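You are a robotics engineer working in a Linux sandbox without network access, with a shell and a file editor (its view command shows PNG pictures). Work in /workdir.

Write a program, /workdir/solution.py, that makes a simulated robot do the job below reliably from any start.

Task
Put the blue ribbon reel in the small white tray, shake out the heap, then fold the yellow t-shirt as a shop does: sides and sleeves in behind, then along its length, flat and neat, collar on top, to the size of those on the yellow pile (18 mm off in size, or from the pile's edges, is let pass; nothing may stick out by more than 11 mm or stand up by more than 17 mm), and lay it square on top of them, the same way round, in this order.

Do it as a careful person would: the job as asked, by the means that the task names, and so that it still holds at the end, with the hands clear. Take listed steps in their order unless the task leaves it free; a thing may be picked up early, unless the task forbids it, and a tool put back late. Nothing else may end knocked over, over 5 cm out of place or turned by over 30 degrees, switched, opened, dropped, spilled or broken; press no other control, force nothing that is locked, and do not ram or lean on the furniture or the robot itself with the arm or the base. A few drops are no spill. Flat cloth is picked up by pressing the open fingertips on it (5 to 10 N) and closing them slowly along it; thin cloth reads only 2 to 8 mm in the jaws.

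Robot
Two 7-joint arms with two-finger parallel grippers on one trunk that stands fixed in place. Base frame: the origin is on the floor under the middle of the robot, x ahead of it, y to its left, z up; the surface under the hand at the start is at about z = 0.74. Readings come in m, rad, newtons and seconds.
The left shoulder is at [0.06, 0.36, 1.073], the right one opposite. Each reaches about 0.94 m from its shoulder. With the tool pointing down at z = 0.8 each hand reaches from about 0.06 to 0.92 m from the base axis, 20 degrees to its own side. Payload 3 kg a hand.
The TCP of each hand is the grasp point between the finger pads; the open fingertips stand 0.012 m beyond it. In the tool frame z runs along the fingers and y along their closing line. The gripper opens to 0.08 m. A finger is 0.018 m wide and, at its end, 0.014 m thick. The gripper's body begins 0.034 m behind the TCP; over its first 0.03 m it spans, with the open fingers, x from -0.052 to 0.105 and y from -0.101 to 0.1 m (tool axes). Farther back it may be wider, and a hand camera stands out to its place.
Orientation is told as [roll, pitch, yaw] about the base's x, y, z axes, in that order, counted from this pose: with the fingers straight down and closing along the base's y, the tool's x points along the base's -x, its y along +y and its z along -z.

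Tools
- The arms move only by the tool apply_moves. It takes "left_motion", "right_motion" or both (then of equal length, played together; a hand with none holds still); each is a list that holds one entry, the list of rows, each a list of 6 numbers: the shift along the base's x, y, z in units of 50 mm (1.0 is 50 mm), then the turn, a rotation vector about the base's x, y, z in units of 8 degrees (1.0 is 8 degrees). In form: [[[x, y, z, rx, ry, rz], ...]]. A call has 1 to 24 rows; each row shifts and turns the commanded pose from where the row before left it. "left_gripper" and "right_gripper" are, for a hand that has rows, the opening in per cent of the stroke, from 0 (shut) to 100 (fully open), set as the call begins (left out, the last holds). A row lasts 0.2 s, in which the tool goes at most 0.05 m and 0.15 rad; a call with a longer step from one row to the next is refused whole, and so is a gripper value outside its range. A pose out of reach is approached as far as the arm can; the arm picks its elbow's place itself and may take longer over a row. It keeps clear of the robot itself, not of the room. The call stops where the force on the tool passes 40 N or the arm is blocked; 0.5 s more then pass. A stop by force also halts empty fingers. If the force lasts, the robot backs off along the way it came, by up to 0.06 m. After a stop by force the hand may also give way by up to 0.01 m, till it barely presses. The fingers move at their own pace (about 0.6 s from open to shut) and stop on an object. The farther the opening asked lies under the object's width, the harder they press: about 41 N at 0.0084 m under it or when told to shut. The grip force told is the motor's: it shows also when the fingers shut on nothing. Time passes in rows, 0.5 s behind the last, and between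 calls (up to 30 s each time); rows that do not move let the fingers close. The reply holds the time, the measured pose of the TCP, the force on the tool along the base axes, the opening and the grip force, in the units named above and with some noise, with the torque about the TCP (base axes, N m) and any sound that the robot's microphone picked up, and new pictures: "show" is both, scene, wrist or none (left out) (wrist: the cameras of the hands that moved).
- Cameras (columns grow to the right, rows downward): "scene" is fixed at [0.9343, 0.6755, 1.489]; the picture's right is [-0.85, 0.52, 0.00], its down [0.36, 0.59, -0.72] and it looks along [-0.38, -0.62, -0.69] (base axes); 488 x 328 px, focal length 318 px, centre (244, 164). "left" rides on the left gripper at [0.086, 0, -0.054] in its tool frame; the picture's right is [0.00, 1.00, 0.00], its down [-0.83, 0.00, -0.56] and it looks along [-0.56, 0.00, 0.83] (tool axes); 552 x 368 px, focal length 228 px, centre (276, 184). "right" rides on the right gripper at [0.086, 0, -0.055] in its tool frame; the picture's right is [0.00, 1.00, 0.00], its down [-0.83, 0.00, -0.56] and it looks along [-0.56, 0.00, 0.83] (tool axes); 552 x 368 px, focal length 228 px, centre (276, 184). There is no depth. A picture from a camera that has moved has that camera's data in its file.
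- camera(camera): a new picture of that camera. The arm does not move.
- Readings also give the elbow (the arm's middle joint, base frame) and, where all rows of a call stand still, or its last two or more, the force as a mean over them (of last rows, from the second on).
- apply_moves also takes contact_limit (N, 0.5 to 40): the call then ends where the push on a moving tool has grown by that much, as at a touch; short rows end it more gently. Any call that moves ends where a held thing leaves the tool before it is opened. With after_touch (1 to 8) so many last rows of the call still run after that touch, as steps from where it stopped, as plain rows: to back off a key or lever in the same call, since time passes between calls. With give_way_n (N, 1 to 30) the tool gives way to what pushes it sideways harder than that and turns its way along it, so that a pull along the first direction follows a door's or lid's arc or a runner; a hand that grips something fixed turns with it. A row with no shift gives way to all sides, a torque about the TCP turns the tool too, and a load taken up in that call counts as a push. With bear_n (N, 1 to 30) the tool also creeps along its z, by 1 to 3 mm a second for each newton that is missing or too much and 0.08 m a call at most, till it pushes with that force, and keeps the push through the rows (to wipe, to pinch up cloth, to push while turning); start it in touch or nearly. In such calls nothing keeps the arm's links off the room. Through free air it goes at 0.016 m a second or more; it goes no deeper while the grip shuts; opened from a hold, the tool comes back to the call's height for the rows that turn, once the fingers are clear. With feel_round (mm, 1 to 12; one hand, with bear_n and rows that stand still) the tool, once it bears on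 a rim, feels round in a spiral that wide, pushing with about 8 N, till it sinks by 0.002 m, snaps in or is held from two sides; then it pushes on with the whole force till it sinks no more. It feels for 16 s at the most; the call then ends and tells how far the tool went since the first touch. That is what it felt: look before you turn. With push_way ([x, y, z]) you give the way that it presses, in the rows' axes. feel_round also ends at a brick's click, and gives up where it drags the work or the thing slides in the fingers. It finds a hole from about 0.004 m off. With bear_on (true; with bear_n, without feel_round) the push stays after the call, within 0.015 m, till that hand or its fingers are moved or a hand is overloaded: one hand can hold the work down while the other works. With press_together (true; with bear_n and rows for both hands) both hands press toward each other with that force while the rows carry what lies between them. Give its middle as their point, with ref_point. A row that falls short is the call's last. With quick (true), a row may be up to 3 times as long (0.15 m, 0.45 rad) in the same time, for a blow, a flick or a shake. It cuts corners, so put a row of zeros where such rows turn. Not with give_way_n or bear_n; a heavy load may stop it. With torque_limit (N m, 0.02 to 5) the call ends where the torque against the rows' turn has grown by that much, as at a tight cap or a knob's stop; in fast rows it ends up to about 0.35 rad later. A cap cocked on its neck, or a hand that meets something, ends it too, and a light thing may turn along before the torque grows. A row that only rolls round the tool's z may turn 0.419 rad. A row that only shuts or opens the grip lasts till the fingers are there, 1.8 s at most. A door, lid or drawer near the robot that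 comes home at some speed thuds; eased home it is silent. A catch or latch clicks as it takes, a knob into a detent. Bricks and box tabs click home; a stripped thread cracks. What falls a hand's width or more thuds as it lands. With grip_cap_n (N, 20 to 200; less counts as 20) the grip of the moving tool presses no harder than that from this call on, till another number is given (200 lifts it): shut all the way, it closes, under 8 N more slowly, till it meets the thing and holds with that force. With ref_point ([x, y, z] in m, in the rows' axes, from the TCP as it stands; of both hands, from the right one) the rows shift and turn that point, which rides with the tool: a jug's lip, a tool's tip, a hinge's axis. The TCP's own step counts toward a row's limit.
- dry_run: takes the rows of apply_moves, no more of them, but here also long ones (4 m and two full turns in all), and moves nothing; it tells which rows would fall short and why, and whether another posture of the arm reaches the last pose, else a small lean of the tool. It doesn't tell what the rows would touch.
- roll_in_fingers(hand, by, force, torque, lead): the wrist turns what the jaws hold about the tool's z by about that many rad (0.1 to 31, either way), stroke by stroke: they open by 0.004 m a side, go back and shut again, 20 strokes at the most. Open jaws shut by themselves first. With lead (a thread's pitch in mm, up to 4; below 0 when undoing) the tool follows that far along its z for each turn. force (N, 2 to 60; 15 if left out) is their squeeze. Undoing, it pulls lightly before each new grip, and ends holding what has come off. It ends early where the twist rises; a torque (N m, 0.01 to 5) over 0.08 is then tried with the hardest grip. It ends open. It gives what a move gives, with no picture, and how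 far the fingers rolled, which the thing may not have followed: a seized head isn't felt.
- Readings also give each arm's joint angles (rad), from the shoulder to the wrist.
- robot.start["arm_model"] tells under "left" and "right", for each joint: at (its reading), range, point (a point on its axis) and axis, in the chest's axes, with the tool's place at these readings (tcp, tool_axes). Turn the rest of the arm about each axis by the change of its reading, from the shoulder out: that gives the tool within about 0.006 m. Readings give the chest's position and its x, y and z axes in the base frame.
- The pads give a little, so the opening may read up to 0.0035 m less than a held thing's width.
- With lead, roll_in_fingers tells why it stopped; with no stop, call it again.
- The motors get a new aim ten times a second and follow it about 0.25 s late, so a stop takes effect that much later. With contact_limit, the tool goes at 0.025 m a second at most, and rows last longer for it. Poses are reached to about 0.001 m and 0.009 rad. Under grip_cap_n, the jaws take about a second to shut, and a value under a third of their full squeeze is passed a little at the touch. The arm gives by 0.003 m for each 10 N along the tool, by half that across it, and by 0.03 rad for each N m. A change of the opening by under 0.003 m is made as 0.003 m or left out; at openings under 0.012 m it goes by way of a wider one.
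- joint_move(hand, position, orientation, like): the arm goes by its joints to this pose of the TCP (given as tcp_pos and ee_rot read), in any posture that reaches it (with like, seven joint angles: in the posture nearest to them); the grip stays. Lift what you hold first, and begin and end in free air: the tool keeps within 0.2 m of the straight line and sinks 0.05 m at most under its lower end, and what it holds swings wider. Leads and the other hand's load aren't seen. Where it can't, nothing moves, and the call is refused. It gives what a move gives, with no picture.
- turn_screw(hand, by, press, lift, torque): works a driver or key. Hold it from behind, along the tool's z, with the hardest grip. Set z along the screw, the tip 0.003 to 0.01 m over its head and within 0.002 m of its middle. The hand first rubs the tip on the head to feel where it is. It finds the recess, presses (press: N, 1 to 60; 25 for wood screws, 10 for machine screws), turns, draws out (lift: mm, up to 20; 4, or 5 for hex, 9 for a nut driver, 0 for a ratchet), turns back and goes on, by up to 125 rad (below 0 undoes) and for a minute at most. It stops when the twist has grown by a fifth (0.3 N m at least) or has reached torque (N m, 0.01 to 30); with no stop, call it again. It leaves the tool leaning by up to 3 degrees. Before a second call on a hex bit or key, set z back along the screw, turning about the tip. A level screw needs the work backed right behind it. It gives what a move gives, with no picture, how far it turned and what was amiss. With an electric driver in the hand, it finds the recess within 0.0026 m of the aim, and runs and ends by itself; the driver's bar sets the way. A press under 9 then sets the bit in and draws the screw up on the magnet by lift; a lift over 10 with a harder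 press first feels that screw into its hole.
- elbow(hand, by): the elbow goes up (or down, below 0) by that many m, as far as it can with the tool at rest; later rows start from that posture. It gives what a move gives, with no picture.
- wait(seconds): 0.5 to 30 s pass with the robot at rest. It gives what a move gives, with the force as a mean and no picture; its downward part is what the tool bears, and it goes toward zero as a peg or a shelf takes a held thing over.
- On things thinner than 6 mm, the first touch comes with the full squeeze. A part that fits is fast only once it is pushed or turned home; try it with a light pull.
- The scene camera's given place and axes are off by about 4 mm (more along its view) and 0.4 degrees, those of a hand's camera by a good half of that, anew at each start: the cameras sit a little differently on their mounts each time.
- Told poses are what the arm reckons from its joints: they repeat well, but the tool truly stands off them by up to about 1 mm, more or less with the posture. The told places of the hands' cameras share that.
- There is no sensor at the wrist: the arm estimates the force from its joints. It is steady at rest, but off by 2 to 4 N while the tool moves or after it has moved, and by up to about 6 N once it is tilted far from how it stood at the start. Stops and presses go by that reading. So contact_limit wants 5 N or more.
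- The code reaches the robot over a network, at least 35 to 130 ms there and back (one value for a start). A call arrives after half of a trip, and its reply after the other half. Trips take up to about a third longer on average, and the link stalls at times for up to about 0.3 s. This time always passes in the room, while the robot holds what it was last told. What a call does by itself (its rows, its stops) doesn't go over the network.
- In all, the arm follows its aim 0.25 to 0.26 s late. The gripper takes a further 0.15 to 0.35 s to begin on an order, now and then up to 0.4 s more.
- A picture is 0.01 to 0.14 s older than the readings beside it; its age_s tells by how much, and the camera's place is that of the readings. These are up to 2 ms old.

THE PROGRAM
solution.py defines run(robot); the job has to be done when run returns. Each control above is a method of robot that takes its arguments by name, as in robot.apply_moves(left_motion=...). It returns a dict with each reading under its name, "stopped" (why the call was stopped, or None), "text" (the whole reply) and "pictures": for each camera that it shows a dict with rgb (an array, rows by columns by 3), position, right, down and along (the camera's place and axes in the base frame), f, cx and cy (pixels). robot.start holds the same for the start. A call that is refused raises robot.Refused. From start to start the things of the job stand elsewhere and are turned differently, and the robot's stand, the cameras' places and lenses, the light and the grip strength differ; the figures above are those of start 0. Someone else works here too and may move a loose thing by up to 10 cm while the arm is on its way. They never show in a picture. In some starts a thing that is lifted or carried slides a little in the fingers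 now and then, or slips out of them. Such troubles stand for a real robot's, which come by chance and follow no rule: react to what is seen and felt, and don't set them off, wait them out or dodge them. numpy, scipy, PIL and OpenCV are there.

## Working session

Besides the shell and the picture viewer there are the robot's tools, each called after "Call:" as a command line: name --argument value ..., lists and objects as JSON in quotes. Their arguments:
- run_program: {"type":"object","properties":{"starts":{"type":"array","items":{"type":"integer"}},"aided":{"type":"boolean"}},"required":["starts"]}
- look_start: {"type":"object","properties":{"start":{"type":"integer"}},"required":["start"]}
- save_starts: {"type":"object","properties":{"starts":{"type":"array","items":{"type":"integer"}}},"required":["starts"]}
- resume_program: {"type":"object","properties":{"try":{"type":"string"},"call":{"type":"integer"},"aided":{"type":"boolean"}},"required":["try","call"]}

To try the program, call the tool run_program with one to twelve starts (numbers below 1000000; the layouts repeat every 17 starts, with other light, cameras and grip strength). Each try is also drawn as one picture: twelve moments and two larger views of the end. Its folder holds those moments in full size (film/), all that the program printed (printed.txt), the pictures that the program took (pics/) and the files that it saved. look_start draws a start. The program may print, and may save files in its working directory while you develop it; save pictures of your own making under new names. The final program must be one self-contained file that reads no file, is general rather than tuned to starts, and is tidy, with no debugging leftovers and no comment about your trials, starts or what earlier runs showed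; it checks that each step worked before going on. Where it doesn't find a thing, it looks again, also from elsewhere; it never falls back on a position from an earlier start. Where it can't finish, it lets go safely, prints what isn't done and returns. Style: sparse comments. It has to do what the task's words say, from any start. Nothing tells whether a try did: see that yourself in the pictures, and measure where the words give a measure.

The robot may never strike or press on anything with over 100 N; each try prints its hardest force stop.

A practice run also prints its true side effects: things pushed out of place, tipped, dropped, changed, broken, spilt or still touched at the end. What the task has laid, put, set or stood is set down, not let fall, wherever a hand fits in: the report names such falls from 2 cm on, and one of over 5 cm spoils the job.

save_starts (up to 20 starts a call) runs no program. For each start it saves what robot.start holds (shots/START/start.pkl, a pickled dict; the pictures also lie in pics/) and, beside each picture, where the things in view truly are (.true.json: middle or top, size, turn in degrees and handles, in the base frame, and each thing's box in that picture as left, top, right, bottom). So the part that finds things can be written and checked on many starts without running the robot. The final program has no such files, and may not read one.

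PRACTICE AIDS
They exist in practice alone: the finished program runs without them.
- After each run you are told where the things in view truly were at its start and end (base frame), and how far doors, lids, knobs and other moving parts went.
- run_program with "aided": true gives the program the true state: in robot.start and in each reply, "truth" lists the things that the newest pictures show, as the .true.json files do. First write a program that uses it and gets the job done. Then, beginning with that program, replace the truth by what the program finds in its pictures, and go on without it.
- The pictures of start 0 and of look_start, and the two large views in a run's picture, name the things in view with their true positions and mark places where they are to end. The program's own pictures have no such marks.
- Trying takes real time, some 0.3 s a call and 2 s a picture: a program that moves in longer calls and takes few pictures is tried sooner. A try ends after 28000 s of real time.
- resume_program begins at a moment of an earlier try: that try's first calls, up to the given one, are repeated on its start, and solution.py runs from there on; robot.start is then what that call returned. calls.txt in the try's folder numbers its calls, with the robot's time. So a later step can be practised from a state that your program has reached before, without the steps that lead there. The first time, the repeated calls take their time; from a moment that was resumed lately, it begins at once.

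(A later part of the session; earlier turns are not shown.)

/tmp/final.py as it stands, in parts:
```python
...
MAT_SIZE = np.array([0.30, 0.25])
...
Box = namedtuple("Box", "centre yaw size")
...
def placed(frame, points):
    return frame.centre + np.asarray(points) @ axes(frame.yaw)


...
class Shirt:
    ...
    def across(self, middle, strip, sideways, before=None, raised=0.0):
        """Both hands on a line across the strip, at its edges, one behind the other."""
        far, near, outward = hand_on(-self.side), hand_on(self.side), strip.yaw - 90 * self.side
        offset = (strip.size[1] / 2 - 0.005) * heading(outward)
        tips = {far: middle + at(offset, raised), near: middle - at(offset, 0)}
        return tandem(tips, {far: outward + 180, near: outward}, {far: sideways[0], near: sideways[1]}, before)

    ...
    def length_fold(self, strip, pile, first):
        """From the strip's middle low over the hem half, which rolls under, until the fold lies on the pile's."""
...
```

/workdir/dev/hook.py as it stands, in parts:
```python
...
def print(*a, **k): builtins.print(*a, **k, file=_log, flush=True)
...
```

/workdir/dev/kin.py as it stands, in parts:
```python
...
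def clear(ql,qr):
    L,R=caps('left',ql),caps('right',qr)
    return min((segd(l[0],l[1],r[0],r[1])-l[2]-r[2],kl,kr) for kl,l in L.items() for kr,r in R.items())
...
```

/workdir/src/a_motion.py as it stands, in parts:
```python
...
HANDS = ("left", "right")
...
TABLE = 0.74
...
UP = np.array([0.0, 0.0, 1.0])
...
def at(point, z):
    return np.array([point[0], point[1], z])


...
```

View /tmp/a.png

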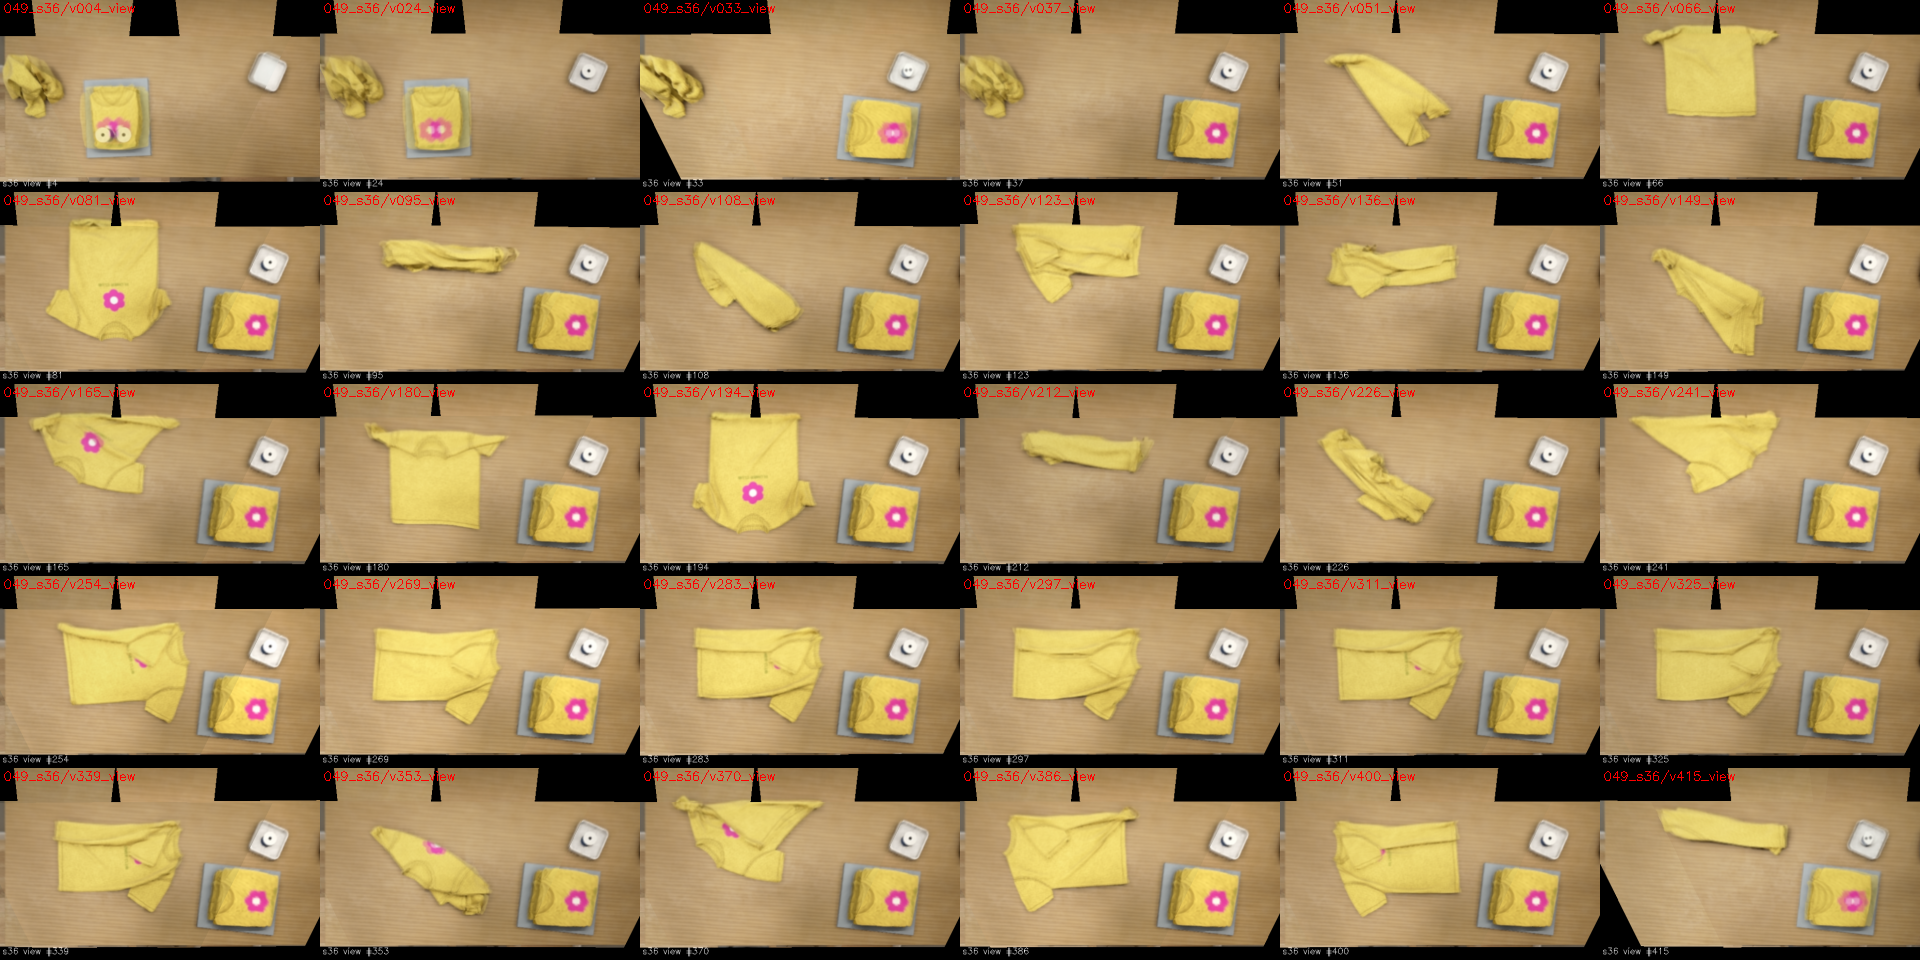

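```bash
cd /workdir; grep -A32 "^> take_back" runs/049_start40/log.txt | grep -v "^TRUE" | cut -c1-230; grep -B22 "^Folding the shirt again" runs/049_start40/log.txt | cut -c1-250; echo; grep -A28 "^> take_back" runs/049_start34/log.txt | grep -v "^TRUE" | cut -c1-200
```

```text
> take_back real 1135
  #170 t=371.6 left_gr=100.0 right_g=100.0 l [0.324, -0.407, 0.876] [-9, -5, -6] F[-0.4, 0.2, -0.2] g0.0797 r [0.513, -0.431, 0.878] [-4, -6, 174] F[0.5, -2.8, -1.0] g0.0800  
  #171 t=377.5 left_gr=100.0 right_g=100.0 l [0.469, 0.25, 1.221] [0, 10, 0] F[-0.9, 0.3, 0.4] g0.0797 r [0.47, -0.25, 1.221] [0, 10, 0] F[2.5, -1.4, 0.1] g0.0800  
  #172 t=378.6 elbow {'hand': 'right', 'by': 0.3}
= pile True Box([0.434, -0.28],84.0,[0.3, 0.25]) Box([0.431, -0.28],84.0,[0.244, 0.215]) near/left 0.30000000000000004 0.6280000000000001
> lift right [0.439, -0.201, 0.789] 70 0.040 real 1143
  #175 t=381.2  l [0.44, 0.501, 1.079] [0, 0, 0] F[0.7, -0.7, 0.8] g0.0797  
  #176 t=383.8 right_g=70.0 r [0.439, -0.201, 0.841] [0, 0, 23] F[1.3, -2.1, 2.2] g0.0561  
  #177 t=385.2 bear_n=7 r [0.439, -0.201, 0.837] [0, 0, 23] F[0.5, -1.4, 2.4] g0.0561  
  #178 t=386.5 bear_n=7 r [0.439, -0.201, 0.832] [0, 0, 23] F[2.0, -2.1, 3.3] g0.0561  
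  #179 t=387.9 bear_n=7 r [0.439, -0.201, 0.829] [0, 0, 23] F[1.2, -2.0, 3.8] g0.0561  
  #180 t=389.2 bear_n=7 r [0.439, -0.201, 0.826] [0, 0, 23] F[2.8, -2.6, 3.2] g0.0561  
  #181 t=391.2 bear_n=7 right_g=0.0 r [0.438, -0.201, 0.822] [0, 0, 23] F[1.0, -2.2, 1.8] g0.0000  
Taking the shirt back again: a pinch came up empty
> let_go real 1150
  #182 t=393.9 left_gr=70.0 right_g=70.0 l [0.441, 0.501, 1.08] [0, 0, 0] F[-0.3, 0.4, -0.4] g0.0558 r [0.438, -0.201, 0.822] [0, 0, 23] F[1.2, -2.3, 1.6] g0.0561  
  #183 t=394.8 right_g=100.0 r [0.438, -0.201, 0.88] [0, 0, 23] F[2.4, -1.7, 0.6] g0.0800  
  #184 t=397.0 left_gr=100.0 right_g=100.0 l [0.47, 0.249, 1.221] [0, 10, 0] F[-0.2, 1.5, -0.6] g0.0797 r [0.471, -0.25, 1.22] [0, 10, 0] F[2.3, -1.3, -0.9] g0.0800  
= pile True Box([0.434, -0.28],83.8,[0.3, 0.25]) Box([0.431, -0.281],83.8,[0.244, 0.215]) near/left 0.30000000000000004 0.6280000000000001
> lift right [0.431, -0.281, 0.789] 70 0.040 real 1156
  #187 t=399.5  l [0.44, 0.501, 1.08] [-1, 0, 0] F[-0.5, -0.7, 1.4] g0.0797  
  #188 t=402.2 right_g=70.0 r [0.431, -0.281, 0.841] [0, 0, 12] F[0.1, -0.6, 1.7] g0.0561  
  #189 t=403.6 bear_n=7 r [0.431, -0.281, 0.837] [0, 0, 12] F[0.9, -0.2, -0.8] g0.0561  
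  #190 t=404.9 bear_n=7 r [0.43, -0.281, 0.83] [0, 0, 12] F[0.6, -3.6, 0.8] g0.0561  
  #191 t=406.3 bear_n=7 r [0.43, -0.28, 0.823] [0, 0, 12] F[0.2, -2.8, 0.4] g0.0561  
  #192 t=407.6 bear_n=7 r [0.431, -0.28, 0.813] [0, 0, 12] F[0.3, -2.3, 2.1] g0.0561  
  #193 t=410.4 bear_n=7 right_g=0.0 r [0.431, -0.28, 0.811] [0, 0, 12] F[2.2, -2.1, 7.0] g0.0047  
  #194 t=413.6  r [0.499, -0.281, 1.378] [0, 0, 20] F[2.5, -1.6, -0.2] g0.0047  
  #195 t=417.4 quick=True r [0.499, -0.281, 1.378] [0, 0, 20] F[2.2, -2.3, 0.5] g0.0047  
> set_down right [0.55, 0.15] real 1219
  #196 t=420.7  r [0.551, 0.149, 1.359] [12, -24, 17] F[-1.3, -0.3, 0.0] g0.0047  
TRUE  yellow t-shirt {'own_corners': [[0.421, -0.093, 0.742], [0.497, -0.091, 0.741], [0.462, 0.292, 0.745], [0.559, 0.273, 0.741]], 'neck': [0.513, 0.371, 0.742], 'lies_open': 0.53, 'top_z': 0.767, 'centre': [0.491, 0.158, 0.747], 'corners': [[0.358
= pile True Box([0.436, -0.281],83.7,[0.3, 0.25]) Box([0.435, -0.283],83.7,[0.244, 0.215]) near/left 0.30000000000000004 0.6280000000000001
> take_middle Box([0.486, 0.134],82.9,[0.49, 0.198]) real 984
  #152 t=333.0 joint_move {'hand': 'left', 'position': [0.5, 0.36, 1.07], 'orientation': [0, 0, 0], 'like': [0, -0.3, 0, 2.4, 0, 1.0, 0]} lbow: [0.0231, -0.3491, 1.397] / chest position: [-0.0001, 0.0001, 1.0732] / chest axes: [[1.0, 0.0001, 0.0001],
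  #153 t=334.6 joint_move {'hand': 'right', 'position': [0.5, -0.36, 1.07], 'orientation': [0, 0, 0], 'like': [0, -0.3, 0, 2.4, 0, 1.0, 0]} 1.045, 0.0] / right_elbow: [0.0391, -0.36, 1.399] / chest position: [-0.0, 0.0001, 1.0732] / chest axes: [[1.0
  #154 t=339.7 right_g=55.0 left_gr=55.0 l [0.396, 0.305, 0.999] [0, 15, -7] F[0.3, 1.0, 1.1] g0.0440 r [0.58, -0.038, 1.001] [0, -10, 173] F[1.1, -2.9, 0.8] g0.0437  
  #155 t=342.1 right_g=55.0 r [0.583, 0.122, 0.768] [0, -10, 172] F[3.1, -1.3, 1.9] g0.0437  
  #156 t=343.5 bear_n=7 r [0.582, 0.122, 0.763] [0, -10, 172] F[2.7, -2.5, 1.6] g0.0437  
  #157 t=344.8 bear_n=7 r [0.581, 0.122, 0.758] [0, -10, 172] F[1.0, -3.4, 2.5] g0.0437  
  #158 t=346.2 bear_n=7 r [0.581, 0.122, 0.757] [0, -10, 172] F[2.1, -2.1, 6.1] g0.0437  
  #159 t=349.3 bear_n=7 right_g=0.0 r [0.581, 0.122, 0.756] [0, -10, 172] F[2.6, -2.8, 6.7] g0.0022  
  #160 t=350.7  r [0.585, 0.117, 0.77] [-22, -25, -177] F[2.4, -1.9, 0.0] g0.0022  
  #161 t=352.4  l [0.397, 0.145, 0.869] [0, 15, -7] F[0.2, 1.7, -0.3] g0.0440  
  #162 t=354.0 left_gr=55.0 l [0.401, 0.145, 0.768] [0, 15, -7] F[-0.9, 0.4, 0.6] g0.0440  
  #163 t=355.4 bear_n=7 l [0.398, 0.145, 0.76] [0, 15, -7] F[-0.1, -0.6, 1.3] g0.0440  
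  #164 t=356.7 bear_n=7 l [0.398, 0.145, 0.759] [0, 15, -7] F[0.8, 1.1, 7.1] g0.0440  
  #165 t=360.1 bear_n=7 left_gr=0.0 l [0.398, 0.145, 0.758] [0, 14, -7] F[0.7, 0.9, 6.9] g0.0043  
GAPS 0.0043 0.0022
  #166 t=366.0  l [0.333, -0.334, 0.835] [-4, 0, -6] F[-0.3, 0.2, -0.1] g0.0040 r [0.522, -0.358, 0.838] [-6, -8, 174] F[1.4, -0.3, -0.6] g0.0022  
  #167 t=367.0  l [0.329, -0.374, 0.83] [-4, -2, -6] F[2.1, 1.3, -0.6] g0.0040 r [0.518, -0.396, 0.832] [-4, -6, 174] F[1.4, -1.0, 0.7] g0.0022  
  #168 t=368.7 left_gr=40.0 right_g=40.0 l [0.328, -0.373, 0.829] [-4, -2, -6] F[0.6, 0.7, -0.5] g0.0322 r [0.517, -0.397, 0.832] [-4, -6, 174] F[1.8, -0.1, 0.5] g0.0322  
  #169 t=370.0  l [0.323, -0.409, 0.842] [-9, -5, -6] F[-0.5, 1.2, 1.4] g0.0322 r [0.514, -0.43, 0.845] [-4, -6, 174] F[-0.1, -1.8, 1.1] g0.0322 stopped in row 4 (left hand): the arm was blocked (arm near the other arm); the commanded pose is now the
Folding the shirt again: a move was stopped: stopped in row 4 (left hand): the arm was blocked (arm near the other arm); the commanded pose is now the measured one

> take_back real 1172
  #169 t=390.4 left_gr=100.0 right_g=100.0 l [0.472, 0.25, 1.22] [0, 10, 0] F[-0.8, 1.5, 0.7] g0.0796 r [0.472, -0.25, 1.22] [0, 10, 0] F[-0.3, 0.9, -1.1] g0.0801  
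  #170 t=391.6 elbow {'hand': 'right', 'by': 0.3}
= pile True Box([0.437, -0.281],84.4,[0.3, 0.25]) Box([0.436, -0.282],84.4,[0.244, 0.215]) near/left 0.30200000000000005 0.53
> lift right [0.444, -0.202, 0.789] 70 0.040 real 1175
  #173 t=394.3  l [0.44, 0.499, 1.08] [0, 0, 0] F[-0.6, 0.1, 0.0] g0.0796  
  #174 t=396.9 right_g=70.0 r [0.444, -0.203, 0.841] [0, 0, 22] F[-0.8, 2.3, 0.2] g0.0561  
  #175 t=398.3 bear_n=7 r [0.444, -0.202, 0.832] [0, 0, 22] F[-0.9, 0.7, 1.9] g0.0561  
  #176 t=399.7 bear_n=7 r [0.444, -0.202, 0.828] [0, 0, 22] F[-1.0, -0.1, 1.6] g0.0561  
  #177 t=401.1 bear_n=7 r [0.443, -0.203, 0.823] [0, 0, 22] F[-0.4, -0.5, 1.0] g0.0561  
  #178 t=402.5 bear_n=7 r [0.443, -0.202, 0.817] [0, 0, 22] F[-0.4, -0.4, -0.2] g0.0561  
  #179 t=405.5 bear_n=7 right_g=0.0 r [0.445, -0.202, 0.807] [0, 0, 23] F[-0.8, -0.6, 8.0] g0.0026  
  #180 t=408.9  r [0.5, -0.204, 1.377] [0, 0, 20] F[-1.1, 0.5, -1.4] g0.0026  
  #181 t=412.9 quick=True r [0.501, -0.203, 1.377] [0, 0, 20] F[-0.8, 0.6, -0.9] g0.0029  
> set_down right [0.552, 0.15] real 1227
  #182 t=415.9  r [0.552, 0.15, 1.36] [12, -24, 18] F[-0.6, 1.5, -0.1] g0.0029  
  #183 t=418.9  r [0.551, 0.15, 0.811] [0, 0, 20] F[-0.5, 1.9, 1.3] g0.0029  
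  #184 t=421.8 right_g=70.0 r [0.552, 0.151, 0.811] [0, 0, 20] F[-0.6, 0.7, 0.0] g0.0559  
> bring Box([0.44, -0.33],83.0,[0.3, 0.25]) [1, 1] 0.020 6 real 1259
> slide Box([0.44, -0.33],83.0,[0.3, 0.25]) [1, 1] real 1259
  #185 t=426.4 left_gr=35.0 right_g=35.0 l [0.321, -0.112, 0.781] [0, -6, -51] F[-1.7, -1.0, 0.0] g0.0279 r [0.554, -0.451, 0.78] [0, -6, 129] F[0.2, 0.9, -0.1] g0.0282  
  #186 t=427.9  l [0.322, -0.111, 0.757] [0, -6, -51] F[-0.1, 0.9, 0.7] g0.0279 r [0.553, -0.449, 0.756] [0, -6, 130] F[-0.3, -0.3, 0.1] g0.0282  
  #187 t=429.7  l [0.336, -0.165, 0.756] [0, -6, -52] F[-1.6, 6.3, 1.5] g0.0286 r [0.545, -0.493, 0.756] [0, -6, 128] F[1.6, 2.0, 0.6] g0.0284  
  #188 t=432.1  l [0.311, -0.138, 0.905] [0, -6, -52] F[-1.4, 1.1, -0.8] g0.0279 r [0.569, -0.524, 0.905] [0, -6, 128] F[0.7, 1.5, 1.1] g0.0282  
> look_at_pile Box([0.44, -0.33],83.7,[0.3, 0.25]) real 1274
  #189 t=436.1 left_gr=100.0 right_g=100.0 l [0.46, -0.091, 1.22] [0, 10, 0] F[-2.3, 0.3, -1.1] g0.0796 r [0.46, -0.41, 1.22] [0, 10, 0] F[0.2, -0.3, -0.2] g0.0801  
  #190 t=437.5 elbow {'hand': 'right', 'by': 0.3}
--
> take_back real 2336
  #357 t=848.8 left_gr=100.0 right_g=100.0 l [0.472, 0.25, 1.22] [0, 10, 0] F[-0.7, 0.3, 0.1] g0.0801 r [0.472, -0.249, 1.221] [0, 10, 0] F[1.2, -1.2, 0.9] g0.0799  
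  #358 t=850.0 elbow {'hand': 'right', 'by': 0.3}
= pile True Box([0.438, -0.279],83.8,[0.3, 0.25]) Box([0.433, -0.279],83.8,[0.244, 0.215]) near/left 0.30200000000000005 0.53
> lift right [0.442, -0.199, 0.789] 70 0.040 real 2339
  #361 t=852.8  l [0.44, 0.501, 1.08] [0, 0, 0] F[-1.3, -1.0, -0.1] g0.0801  
  #362 t=855.4 right_g=70.0 r [0.442, -0.199, 0.841] [0, 0, 23] F[-0.7, 1.2, 0.9] g0.0559  
  #363 t=856.8 bear_n=7 r [0.442, -0.199, 0.833] [0, 0, 23] F[-1.1, 1.7, 1.4] g0.0559  
  #364 t=858.2 bear_n=7 r [0.442, -0.2, 0.829] [0, 0, 23] F[-1.2, 2.0, 1.4] g0.0559  
  #365 t=859.6 bear_n=7 r [0.442, -0.199, 0.823] [0, 0, 23] F[-0.2, 0.4, 1.0] g0.0559  
  #366 t=861.0 bear_n=7 r [0.442, -0.199, 0.816] [0, 0, 23] F[0.1, 1.2, 1.8] g0.0559  
  #367 t=865.4 bear_n=7 right_g=0.0 r [0.443, -0.199, 0.807] [0, 0, 23] F[-2.5, 0.9, 7.4] g0.0000  
Taking the shirt back again: a pinch came up empty
> let_go real 2369
  #368 t=868.2 left_gr=70.0 right_g=70.0 l [0.44, 0.501, 1.08] [0, 0, 0] F[-0.1, -0.5, 0.7] g0.0561 r [0.442, -0.198, 0.808] [0, 0, 23] F[0.4, 2.8, 2.1] g0.0561  
  #369 t=869.2 right_g=100.0 r [0.441, -0.2, 0.876] [0, 0, 23] F[0.2, 0.1, -0.9] g0.0801  
  #370 t=872.2 left_gr=100.0 right_g=100.0 l [0.471, 0.25, 1.22] [0, 10, 0] F[0.4, -0.1, -0.3] g0.0801 r [0.472, -0.25, 1.22] [0, 10, 0] F[0.4, 0.5, -0.6] g0.0801  
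= pile True Box([0.439, -0.279],83.8,[0.3, 0.25]) Box([0.437, -0.282],83.8,[0.244, 0.215]) near/left 0.30200000000000005 0.53
> lift right [0.437, -0.282, 0.789] 70 0.040 real 2391
  #373 t=875.8  l [0.44, 0.499, 1.08] [0, 0, 0] F[-0.7, -0.1, -0.1] g0.0801  
  #374 t=878.4 right_g=70.0 r [0.437, -0.281, 0.841] [0, 0, 12] F[-1.1, 0.7, 0.8] g0.0561  
  #375 t=879.8 bear_n=7 r [0.438, -0.282, 0.832] [0, 0, 11] F[-1.2, 1.1, 1.0] g0.0561  
  #376 t=881.2 bear_n=7 r [0.437, -0.281, 0.828] [0, 0, 12] F[-1.1, 2.2, 1.2] g0.0561  
  #377 t=882.6 bear_n=7 r [0.438, -0.282, 0.823] [0, 0, 12] F[-0.8, 1.2, 1.0] g0.0561  
  #378 t=884.0 bear_n=7 r [0.438, -0.281, 0.816] [0, 0, 12] F[-1.1, 0.8, 1.2] g0.0561  
  #379 t=887.6 bear_n=7 right_g=0.0 r [0.438, -0.281, 0.811] [0, 0, 12] F[-0.5, 2.7, 6.5] g0.0077  
  #380 t=891.0  r [0.502, -0.282, 1.377] [0, 0, 20] F[-1.7, 0.1, -0.3] g0.0075  
```

```bash
cd /workdir; cat dev/plans.py; cat dev/plans2.py; cat dev/off.py; cat dev/ed.py
```

```text
exec(open('/workdir/dev/off.py').read())
class A: pass
NL={0:(.30,.53),1:(.35,.48),2:(.245,.58),3:(.245,.28),4:(.3,.53),5:(.3,.53),6:(.32,.64),7:(.35,.48),8:(.245,.58),9:(.25,.53),10:(.35,.43),11:(.35,.48),12:(.40,.48),13:(.3,.58),14:(.30,.53),15:(.35,.28),16:(.35,.48)}
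for s in range(17):
    T={}
    for g in glob.glob(f'/workdir/shots/{s}/pics/*.true.json'):
        j=json.load(open(g))
        for t in (j if isinstance(j,list) else j.get('things',j.get('truth',[]))): T.setdefault(t['name'],t)
    t=T['small white tray']; m=T['grey pile mat']
    b=Bench(A()); b.near,b.left=NL[s]; b.tray=Box(np.array(t['top'][:2]),t['yaw'],np.array([.12,.12])); b.mat=Box(np.array(m['centre'][:2]),m['yaw']+90,MAT_SIZE); b.pile=b.mat._replace(size=PILE_SIZE)
    heap=length(GRID-T['yellow t-shirt']['centre'][:2])<0.115
    Ms=[Mat(b,1),Mat(b,-1)]; M=min(Ms,key=lambda M:M.bother(heap))
    print(s,'mat',b.mat.centre,round(b.mat.yaw),'| side',M.side,[round(float(x.bother(heap)),3) for x in Ms],'fold',M.folding_place.round(3),'zone %.2f'%M.zone,'aside',M.aside.centre.round(3),'room',[round(float(M.room(outlines(heap)[0],l).min()),2) for l in M.routes(M.aside)],'stretch',[round(float(M.effort(l)),3) for l in M.routes(M.aside)],M.free_spot() if not M.route_past(heap) else '')
exec(open('/workdir/dev/plans.py').read().split("    print(s,")[0].replace("for s in range(17):","def setup(s):")+"    return b,M\n")
import inspect
src=open('/workdir/src/a_motion.py').read(); i=src.index('def tandem'); j=src.index('def level')
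MARG=[]
exec(src[i:j].replace("    return {hand:","    MARG.append(margin[best])\n    return {hand:"))
np.set_printoptions(precision=1,suppress=True,linewidth=220)
for s in (0,2,3,9,10,12,15):
    b,M=setup(s); sh=Shirt(b,M)
    for R in (0.085,0.075,0.065):
        REACH_OUT=R
        yaw=M.side*(90-M.SLANT); strip=Box(M.folding_place,yaw,np.array([.485,.21])); pile=M.clear_of_tray(Box(placed(strip,[-0.4175,0]),yaw,MAT_SIZE))
        MARG.clear()
        st=sh.across(at(strip.centre,TABLE),yaw,(24,0),raised=.022)
        sh.length_fold(strip,pile,st)
        print(s,M.side,M.folding_place.round(3).tolist(),R,np.array(MARG),flush=True)
import sys,json,pickle,time,glob,os,re; sys.path.insert(0,'/workdir/dev')
from util import loadpic
from mont import mont
exec(''.join(open(f).read() for f in sorted(glob.glob('/workdir/src/*.py'))))
def pairs(run):
    fs=sorted(glob.glob(f'/workdir/runs/{run}/pics/*.png')); out=[]
    for a,b in zip(fs,fs[1:]):
        if a.endswith('left.png') and b.endswith('right.png') and '/000_' not in a:
            A,B=loadpic(a),loadpic(b)
            if A['position'][2]>1.2 and B['position'][2]>1.2: out.append((os.path.basename(a)[:3],[A,B]))
    return out
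def fake(pictures):
    job=Job.__new__(Job); f=[x for x in map(find_pile,pictures) if x]
    job.mat,job.pile=min(f,key=lambda found: np.abs(found[0].size - MAT_SIZE).sum()) if f else (None,Box(np.array([0.5,0.9]),0,np.array([.2,.2])))
    return job
def draw(tag,pictures,marks=(),lines=(),z=TABLE+0.004,crop=(30,440,400,800)):
    maps=[Map(p,z) for p in pictures]; w=sum(m.seen[...,None]*1.0 for m in maps)
    im=np.ascontiguousarray((sum(m.rgb*m.seen[...,None] for m in maps)/np.maximum(w,1)).astype('u1'))
    for l,c in zip(lines,[(0,0,255),(255,0,0),(0,150,0),(0,0,0)]): cv2.polylines(im,[np.round(cells(l)).astype('i4')],True,c,1)
    for p in marks: cv2.circle(im,tuple(np.round(cells(p[:2])).astype(int).tolist()),4,(255,0,0),-1)
    im=im[crop[0]:crop[1],crop[2]:crop[3]][::-1,::-1].copy(); cv2.putText(im,tag,(4,14),0,0.45,(255,255,255),1)
    return im[...,::-1].copy()
def sub(p,old,new,count=1):
    s=open(p).read(); assert s.count(old)>=1,(p,old); open(p,'w').write(s.replace(old,new,count))
def cut(p,a,b,new):
    s=open(p).read(); i=s.index(a); j=len(s) if b is None else s.index(b,i); open(p,'w').write(s[:i]+new+s[j:])
A,B,C,D,S,F=['/workdir/src/'+n+'.py' for n in 'a_motion b_vision c_cloth d_bench e_shirt f_run'.split()]
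```

```bash
cd /workdir; cat > dev/plans2.py <<'E'
exec(open('/workdir/dev/plans.py').read().split("    print(s,")[0].replace("for s in range(17):","def setup(s):")+"    return b,M\n")
src=open('/workdir/src/a_motion.py').read(); i=src.index('def tandem'); j=src.index('def level')
MARG=[]
exec(src[i:j].replace("    return {hand:","    MARG.append(margin[best])\n    return {hand:"))
np.set_printoptions(precision=1,suppress=True,linewidth=220)
def tilt(r):
    u=r.apply(UP); return '%3.0f/%3.0f'%(np.degrees(np.arcsin(u[0])),np.degrees(np.arcsin(u[1])))
for s in (6,10,9,12,15):
    b,M=setup(s); sh=Shirt(b,M)
    for dy in (0,0.04,0.08,0.12):
        yaw=M.side*(90-M.SLANT); strip=Box(M.folding_place+[0,dy*M.side],yaw,np.array([.49,.2])); pile=Box(placed(strip,[-0.42,0]),yaw,MAT_SIZE)
        MARG.clear()
        st=sh.across(at(strip.centre,TABLE),strip,(24,0),raised=.022)
        S=sh.length_fold(strip,pile,st)
        end=placed(pile,[0.019-0.122-0.035,0])
        a=sh.across(at(end,TABLE+0.085),strip,(16,16),S[-1]); sh.across(at(end,TABLE+0.17),strip,(16,16),a)
        print(s,M.side,strip.centre.round(3).tolist(),np.array(MARG),[tilt(st[h][1]) for h in HANDS],[tilt(S[2][h][1]) for h in HANDS],[tilt(S[-1][h][1]) for h in HANDS],flush=True)
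E
python3 dev/plans2.py; python3 dev/plans.py | cut -c1-200
```

```text
6 1 [0.496, 0.14] [2.1 2.  2.  2.  2.  2.1 2.1 2.3 2.2 2.2 2.1] [' 15/ -2', ' 24/-21'] ['  6/  3', ' 19/-14'] [' -2/  4', '  5/ -5']
6 1 [0.496, 0.18] [2.  2.1 2.  2.  2.  2.  2.  2.2 2.1 2.1 2.1] [' 15/ -2', ' 24/-25'] [' 10/  7', ' 20/-10'] [' -3/  0', '  5/ -5']
6 1 [0.496, 0.22] [1.5 2.  2.  2.  2.  2.1 2.1 2.1 2.  2.1 2.1] [' 12/ -1', ' 18/-25'] [' 10/  7', ' 13/-17'] ['  0/  0', '  8/ -5']
6 1 [0.496, 0.26] [1.2 1.9 2.2 2.  2.1 2.  2.2 2.4 2.  2.  2. ] [' 12/ -1', ' 12/-25'] [' 13/ 10', '  7/-21'] [' -2/  4', '  8/ -5']
10 1 [0.526, 0.14] [2.  2.  2.  2.1 2.1 2.3 2.  2.3 2.1 2.3 2. ] [' 12/ -1', ' 21/-21'] ['  3/ -0', ' 19/-14'] [' -2/  4', '  5/ -5']
10 1 [0.526, 0.18] [1.9 2.1 2.1 2.1 2.1 2.1 2.1 2.1 2.1 2.2 2.2] [' 12/ -1', ' 18/-25'] [' 10/ 11', ' 13/-13'] [' -3/  0', '  5/ -5']
10 1 [0.526, 0.22] [1.4 2.1 2.  2.2 2.  2.1 2.  2.  2.1 2.3 2.1] ['  9/ -1', ' 12/-25'] [' 10/ 11', ' 10/-17'] [' -2/  4', '  5/ -9']
10 1 [0.526, 0.26] [0.9 1.4 1.8 2.1 2.  2.  2.2 2.2 2.  2.2 2. ] ['  6/ -1', '  3/-24'] [' 10/ 11', '  7/-17'] [' -3/  0', '  8/ -5']
9 -1 [0.491, -0.134] [2.1 2.  2.1 2.  2.  2.1 2.1 2.1 2.2 2.1 2.1] [' 24/ 21', ' 15/  2'] [' 19/ 14', '  6/ -3'] ['  5/  5', ' -2/ -4']
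9 -1 [0.491, -0.174] [2.  2.  2.1 2.1 2.1 2.1 2.  2.1 2.2 2.2 2.1] [' 24/ 21', ' 15/  2'] [' 16/ 17', ' 10/ -7'] ['  5/  5', ' -2/ -4']
9 -1 [0.491, -0.214] [1.8 2.  2.1 2.1 2.  2.1 2.2 2.  2.1 2.1 2.1] [' 21/ 25', ' 15/  2'] [' 16/ 14', ' 10/ -7'] ['  5/  5', ' -3/ -0']
9 -1 [0.491, -0.254] [1.2 1.9 2.1 2.1 2.  2.  2.2 2.  2.1 2.1 2. ] [' 12/ 25', ' 12/  1'] [' 10/ 17', ' 13/-10'] ['  8/  9', '  0/  0']
12 -1 [0.576, -0.14] [1.7 2.2 2.2 2.  2.1 2.  2.3 2.  2.2 2.2 2.2] [' 12/ 25', '  6/  1'] [' 10/ 13', '  7/-11'] ['  5/  5', ' -8/ -9']
12 -1 [0.576, -0.18] [1.1 1.7 2.1 2.2 2.1 2.  2.1 2.  2.3 2.  2. ] ['  6/ 25', '  3/  0'] ['  7/ 17', '  7/-11'] ['  5/  5', ' -6/ -1']
12 -1 [0.576, -0.22] [0.9 1.3 1.5 2.2 2.  2.1 2.2 2.1 2.1 2.2 2. ] ['  0/ 24', '  3/  0'] ['  4/ 21', '  7/-11'] ['  5/  9', ' -5/ -5']
12 -1 [0.576, -0.26] [0.5 0.5 0.7 1.9 2.  2.  2.1 2.1 2.3 2.1 2.1] ['-12/ 22', '  0/  0'] ['  0/ 24', '  4/ -8'] ['  8/  9', ' -5/ -5']
15 -1 [0.526, -0.214] [1.4 2.1 2.1 2.  2.  2.2 2.  2.  2.1 2.1 2.1] [' 12/ 25', '  9/  1'] [' 13/ 17', ' 10/ -7'] ['  5/  9', ' -2/ -4']
15 -1 [0.526, -0.254] [1.  1.6 1.9 2.1 2.1 2.  2.1 2.3 2.2 2.4 2.1] ['  6/ 25', '  9/  1'] ['  7/ 17', ' 10/-11'] ['  5/  5', ' -6/ -1']
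15 -1 [0.526, -0.294] [0.7 0.9 1.2 2.  2.1 2.1 2.2 2.1 2.1 2.2 2. ] [' -6/ 23', '  6/  1'] ['  4/ 21', '  7/ -7'] ['  8/  9', ' -2/ -4']
15 -1 [0.526, -0.334] [-0.2  0.3  0.4  1.5  2.   2.   2.1  2.2  2.3  2.   2. ] ['-18/ 21', '  0/  0'] [' -3/ 24', '  3/-24'] [' 11/  9', ' -2/ -4']
0 mat [0.525 0.065] -3 | side 1 [0.0, 0.074] fold [0.491 0.14 ] zone 0.15 aside [ 0.44 -0.33] room [0.07, 0.13, 0.13] stretch [0.99, 1.0, 1.0] 
1 mat [0.582 0.033] 14 | side 1 [0.0, 0.05] fold [0.526 0.14 ] zone 0.15 aside [ 0.475 -0.33 ] room [0.03, 0.1, 0.1] stretch [0.99, 1.009, 1.009] 
2 mat [0.48  0.142] 2 | side 1 [0.0, 0.138] fold [0.491 0.14 ] zone 0.15 aside [ 0.428 -0.33 ] room [0.02] stretch [0.99] 
3 mat [ 0.468 -0.206] 18 | side -1 [0.23, 0.05] fold [ 0.491 -0.214] zone -0.28 aside [0.44  0.195] room [0.0, -0.01, 0.0] stretch [0.99, 1.003, 1.021] (array([ 0.44, -0.54]), np.float64(0.18400040060
4 mat [0.526 0.087] 12 | side 1 [0.0, 0.075] fold [0.491 0.14 ] zone 0.15 aside [ 0.44 -0.33] room [0.04, 0.1, 0.1] stretch [0.99, 1.0, 1.0] 
5 mat [0.556 0.129] -7 | side 1 [0.0, 0.05] fold [0.491 0.14 ] zone 0.15 aside [ 0.44 -0.33] room [0.01, 0.07, 0.07] stretch [0.99, 1.0, 1.0] 
6 mat [0.537 0.222] 0 | side 1 [0.0, 0.29] fold [0.496 0.14 ] zone 0.15 aside [ 0.445 -0.33 ] room [0.01, 0.07] stretch [0.99, 1.018] 
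7 mat [0.583 0.083] -10 | side 1 [0.0, 0.05] fold [0.526 0.14 ] zone 0.15 aside [ 0.475 -0.33 ] room [0.02, 0.07, 0.07] stretch [0.99, 1.0, 1.0] 
8 mat [0.469 0.182] -9 | side 1 [0.0, 0.091] fold [0.476 0.14 ] zone 0.15 aside [ 0.416 -0.33 ] room [0.02] stretch [0.99] 
9 mat [0.463 0.105] -4 | side -1 [0.092, 0.011] fold [ 0.491 -0.134] zone -0.10 aside [0.44  0.376] room [0.07, 0.03] stretch [1.015, 1.017] 
10 mat [0.621 0.025] -23 | side 1 [0.0, 0.05] fold [0.526 0.14 ] zone 0.13 aside [ 0.475 -0.35 ] room [0.11] stretch [1.0] 
11 mat [0.611 0.093] -10 | side 1 [0.0, 0.05] fold [0.526 0.14 ] zone 0.15 aside [ 0.475 -0.33 ] room [0.0, 0.06, 0.06] stretch [0.99, 1.0, 1.023] 
12 mat [0.61  0.097] 19 | side -1 [0.14, 0.0] fold [ 0.576 -0.14 ] zone -0.15 aside [0.525 0.33 ] room [0.06] stretch [1.0] 
13 mat [0.55  0.201] -8 | side 1 [0.0, 0.061] fold [0.491 0.14 ] zone 0.15 aside [ 0.44 -0.33] room [-0.0, 0.06, 0.06] stretch [0.99, 1.0, 1.015] 
14 mat [0.546 0.091] -15 | side 1 [0.0, 0.0] fold [0.491 0.14 ] zone 0.15 aside [ 0.44 -0.33] room [0.08, 0.13, 0.13] stretch [0.99, 1.0, 1.0] 
15 mat [ 0.581 -0.152] -1 | side -1 [0.23, 0.05] fold [ 0.526 -0.214] zone -0.28 aside [0.475 0.195] room [0.0, -0.04, -0.04] stretch [0.99, 1.024, 1.024] (array([ 0.56, -0.5 ]), np.float64(0.22))
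16 mat [ 0.599 -0.003] 26 | side 1 [0.0, 0.05] fold [0.526 0.14 ] zone 0.15 aside [ 0.475 -0.33 ] room [0.05] stretch [0.99] 
```

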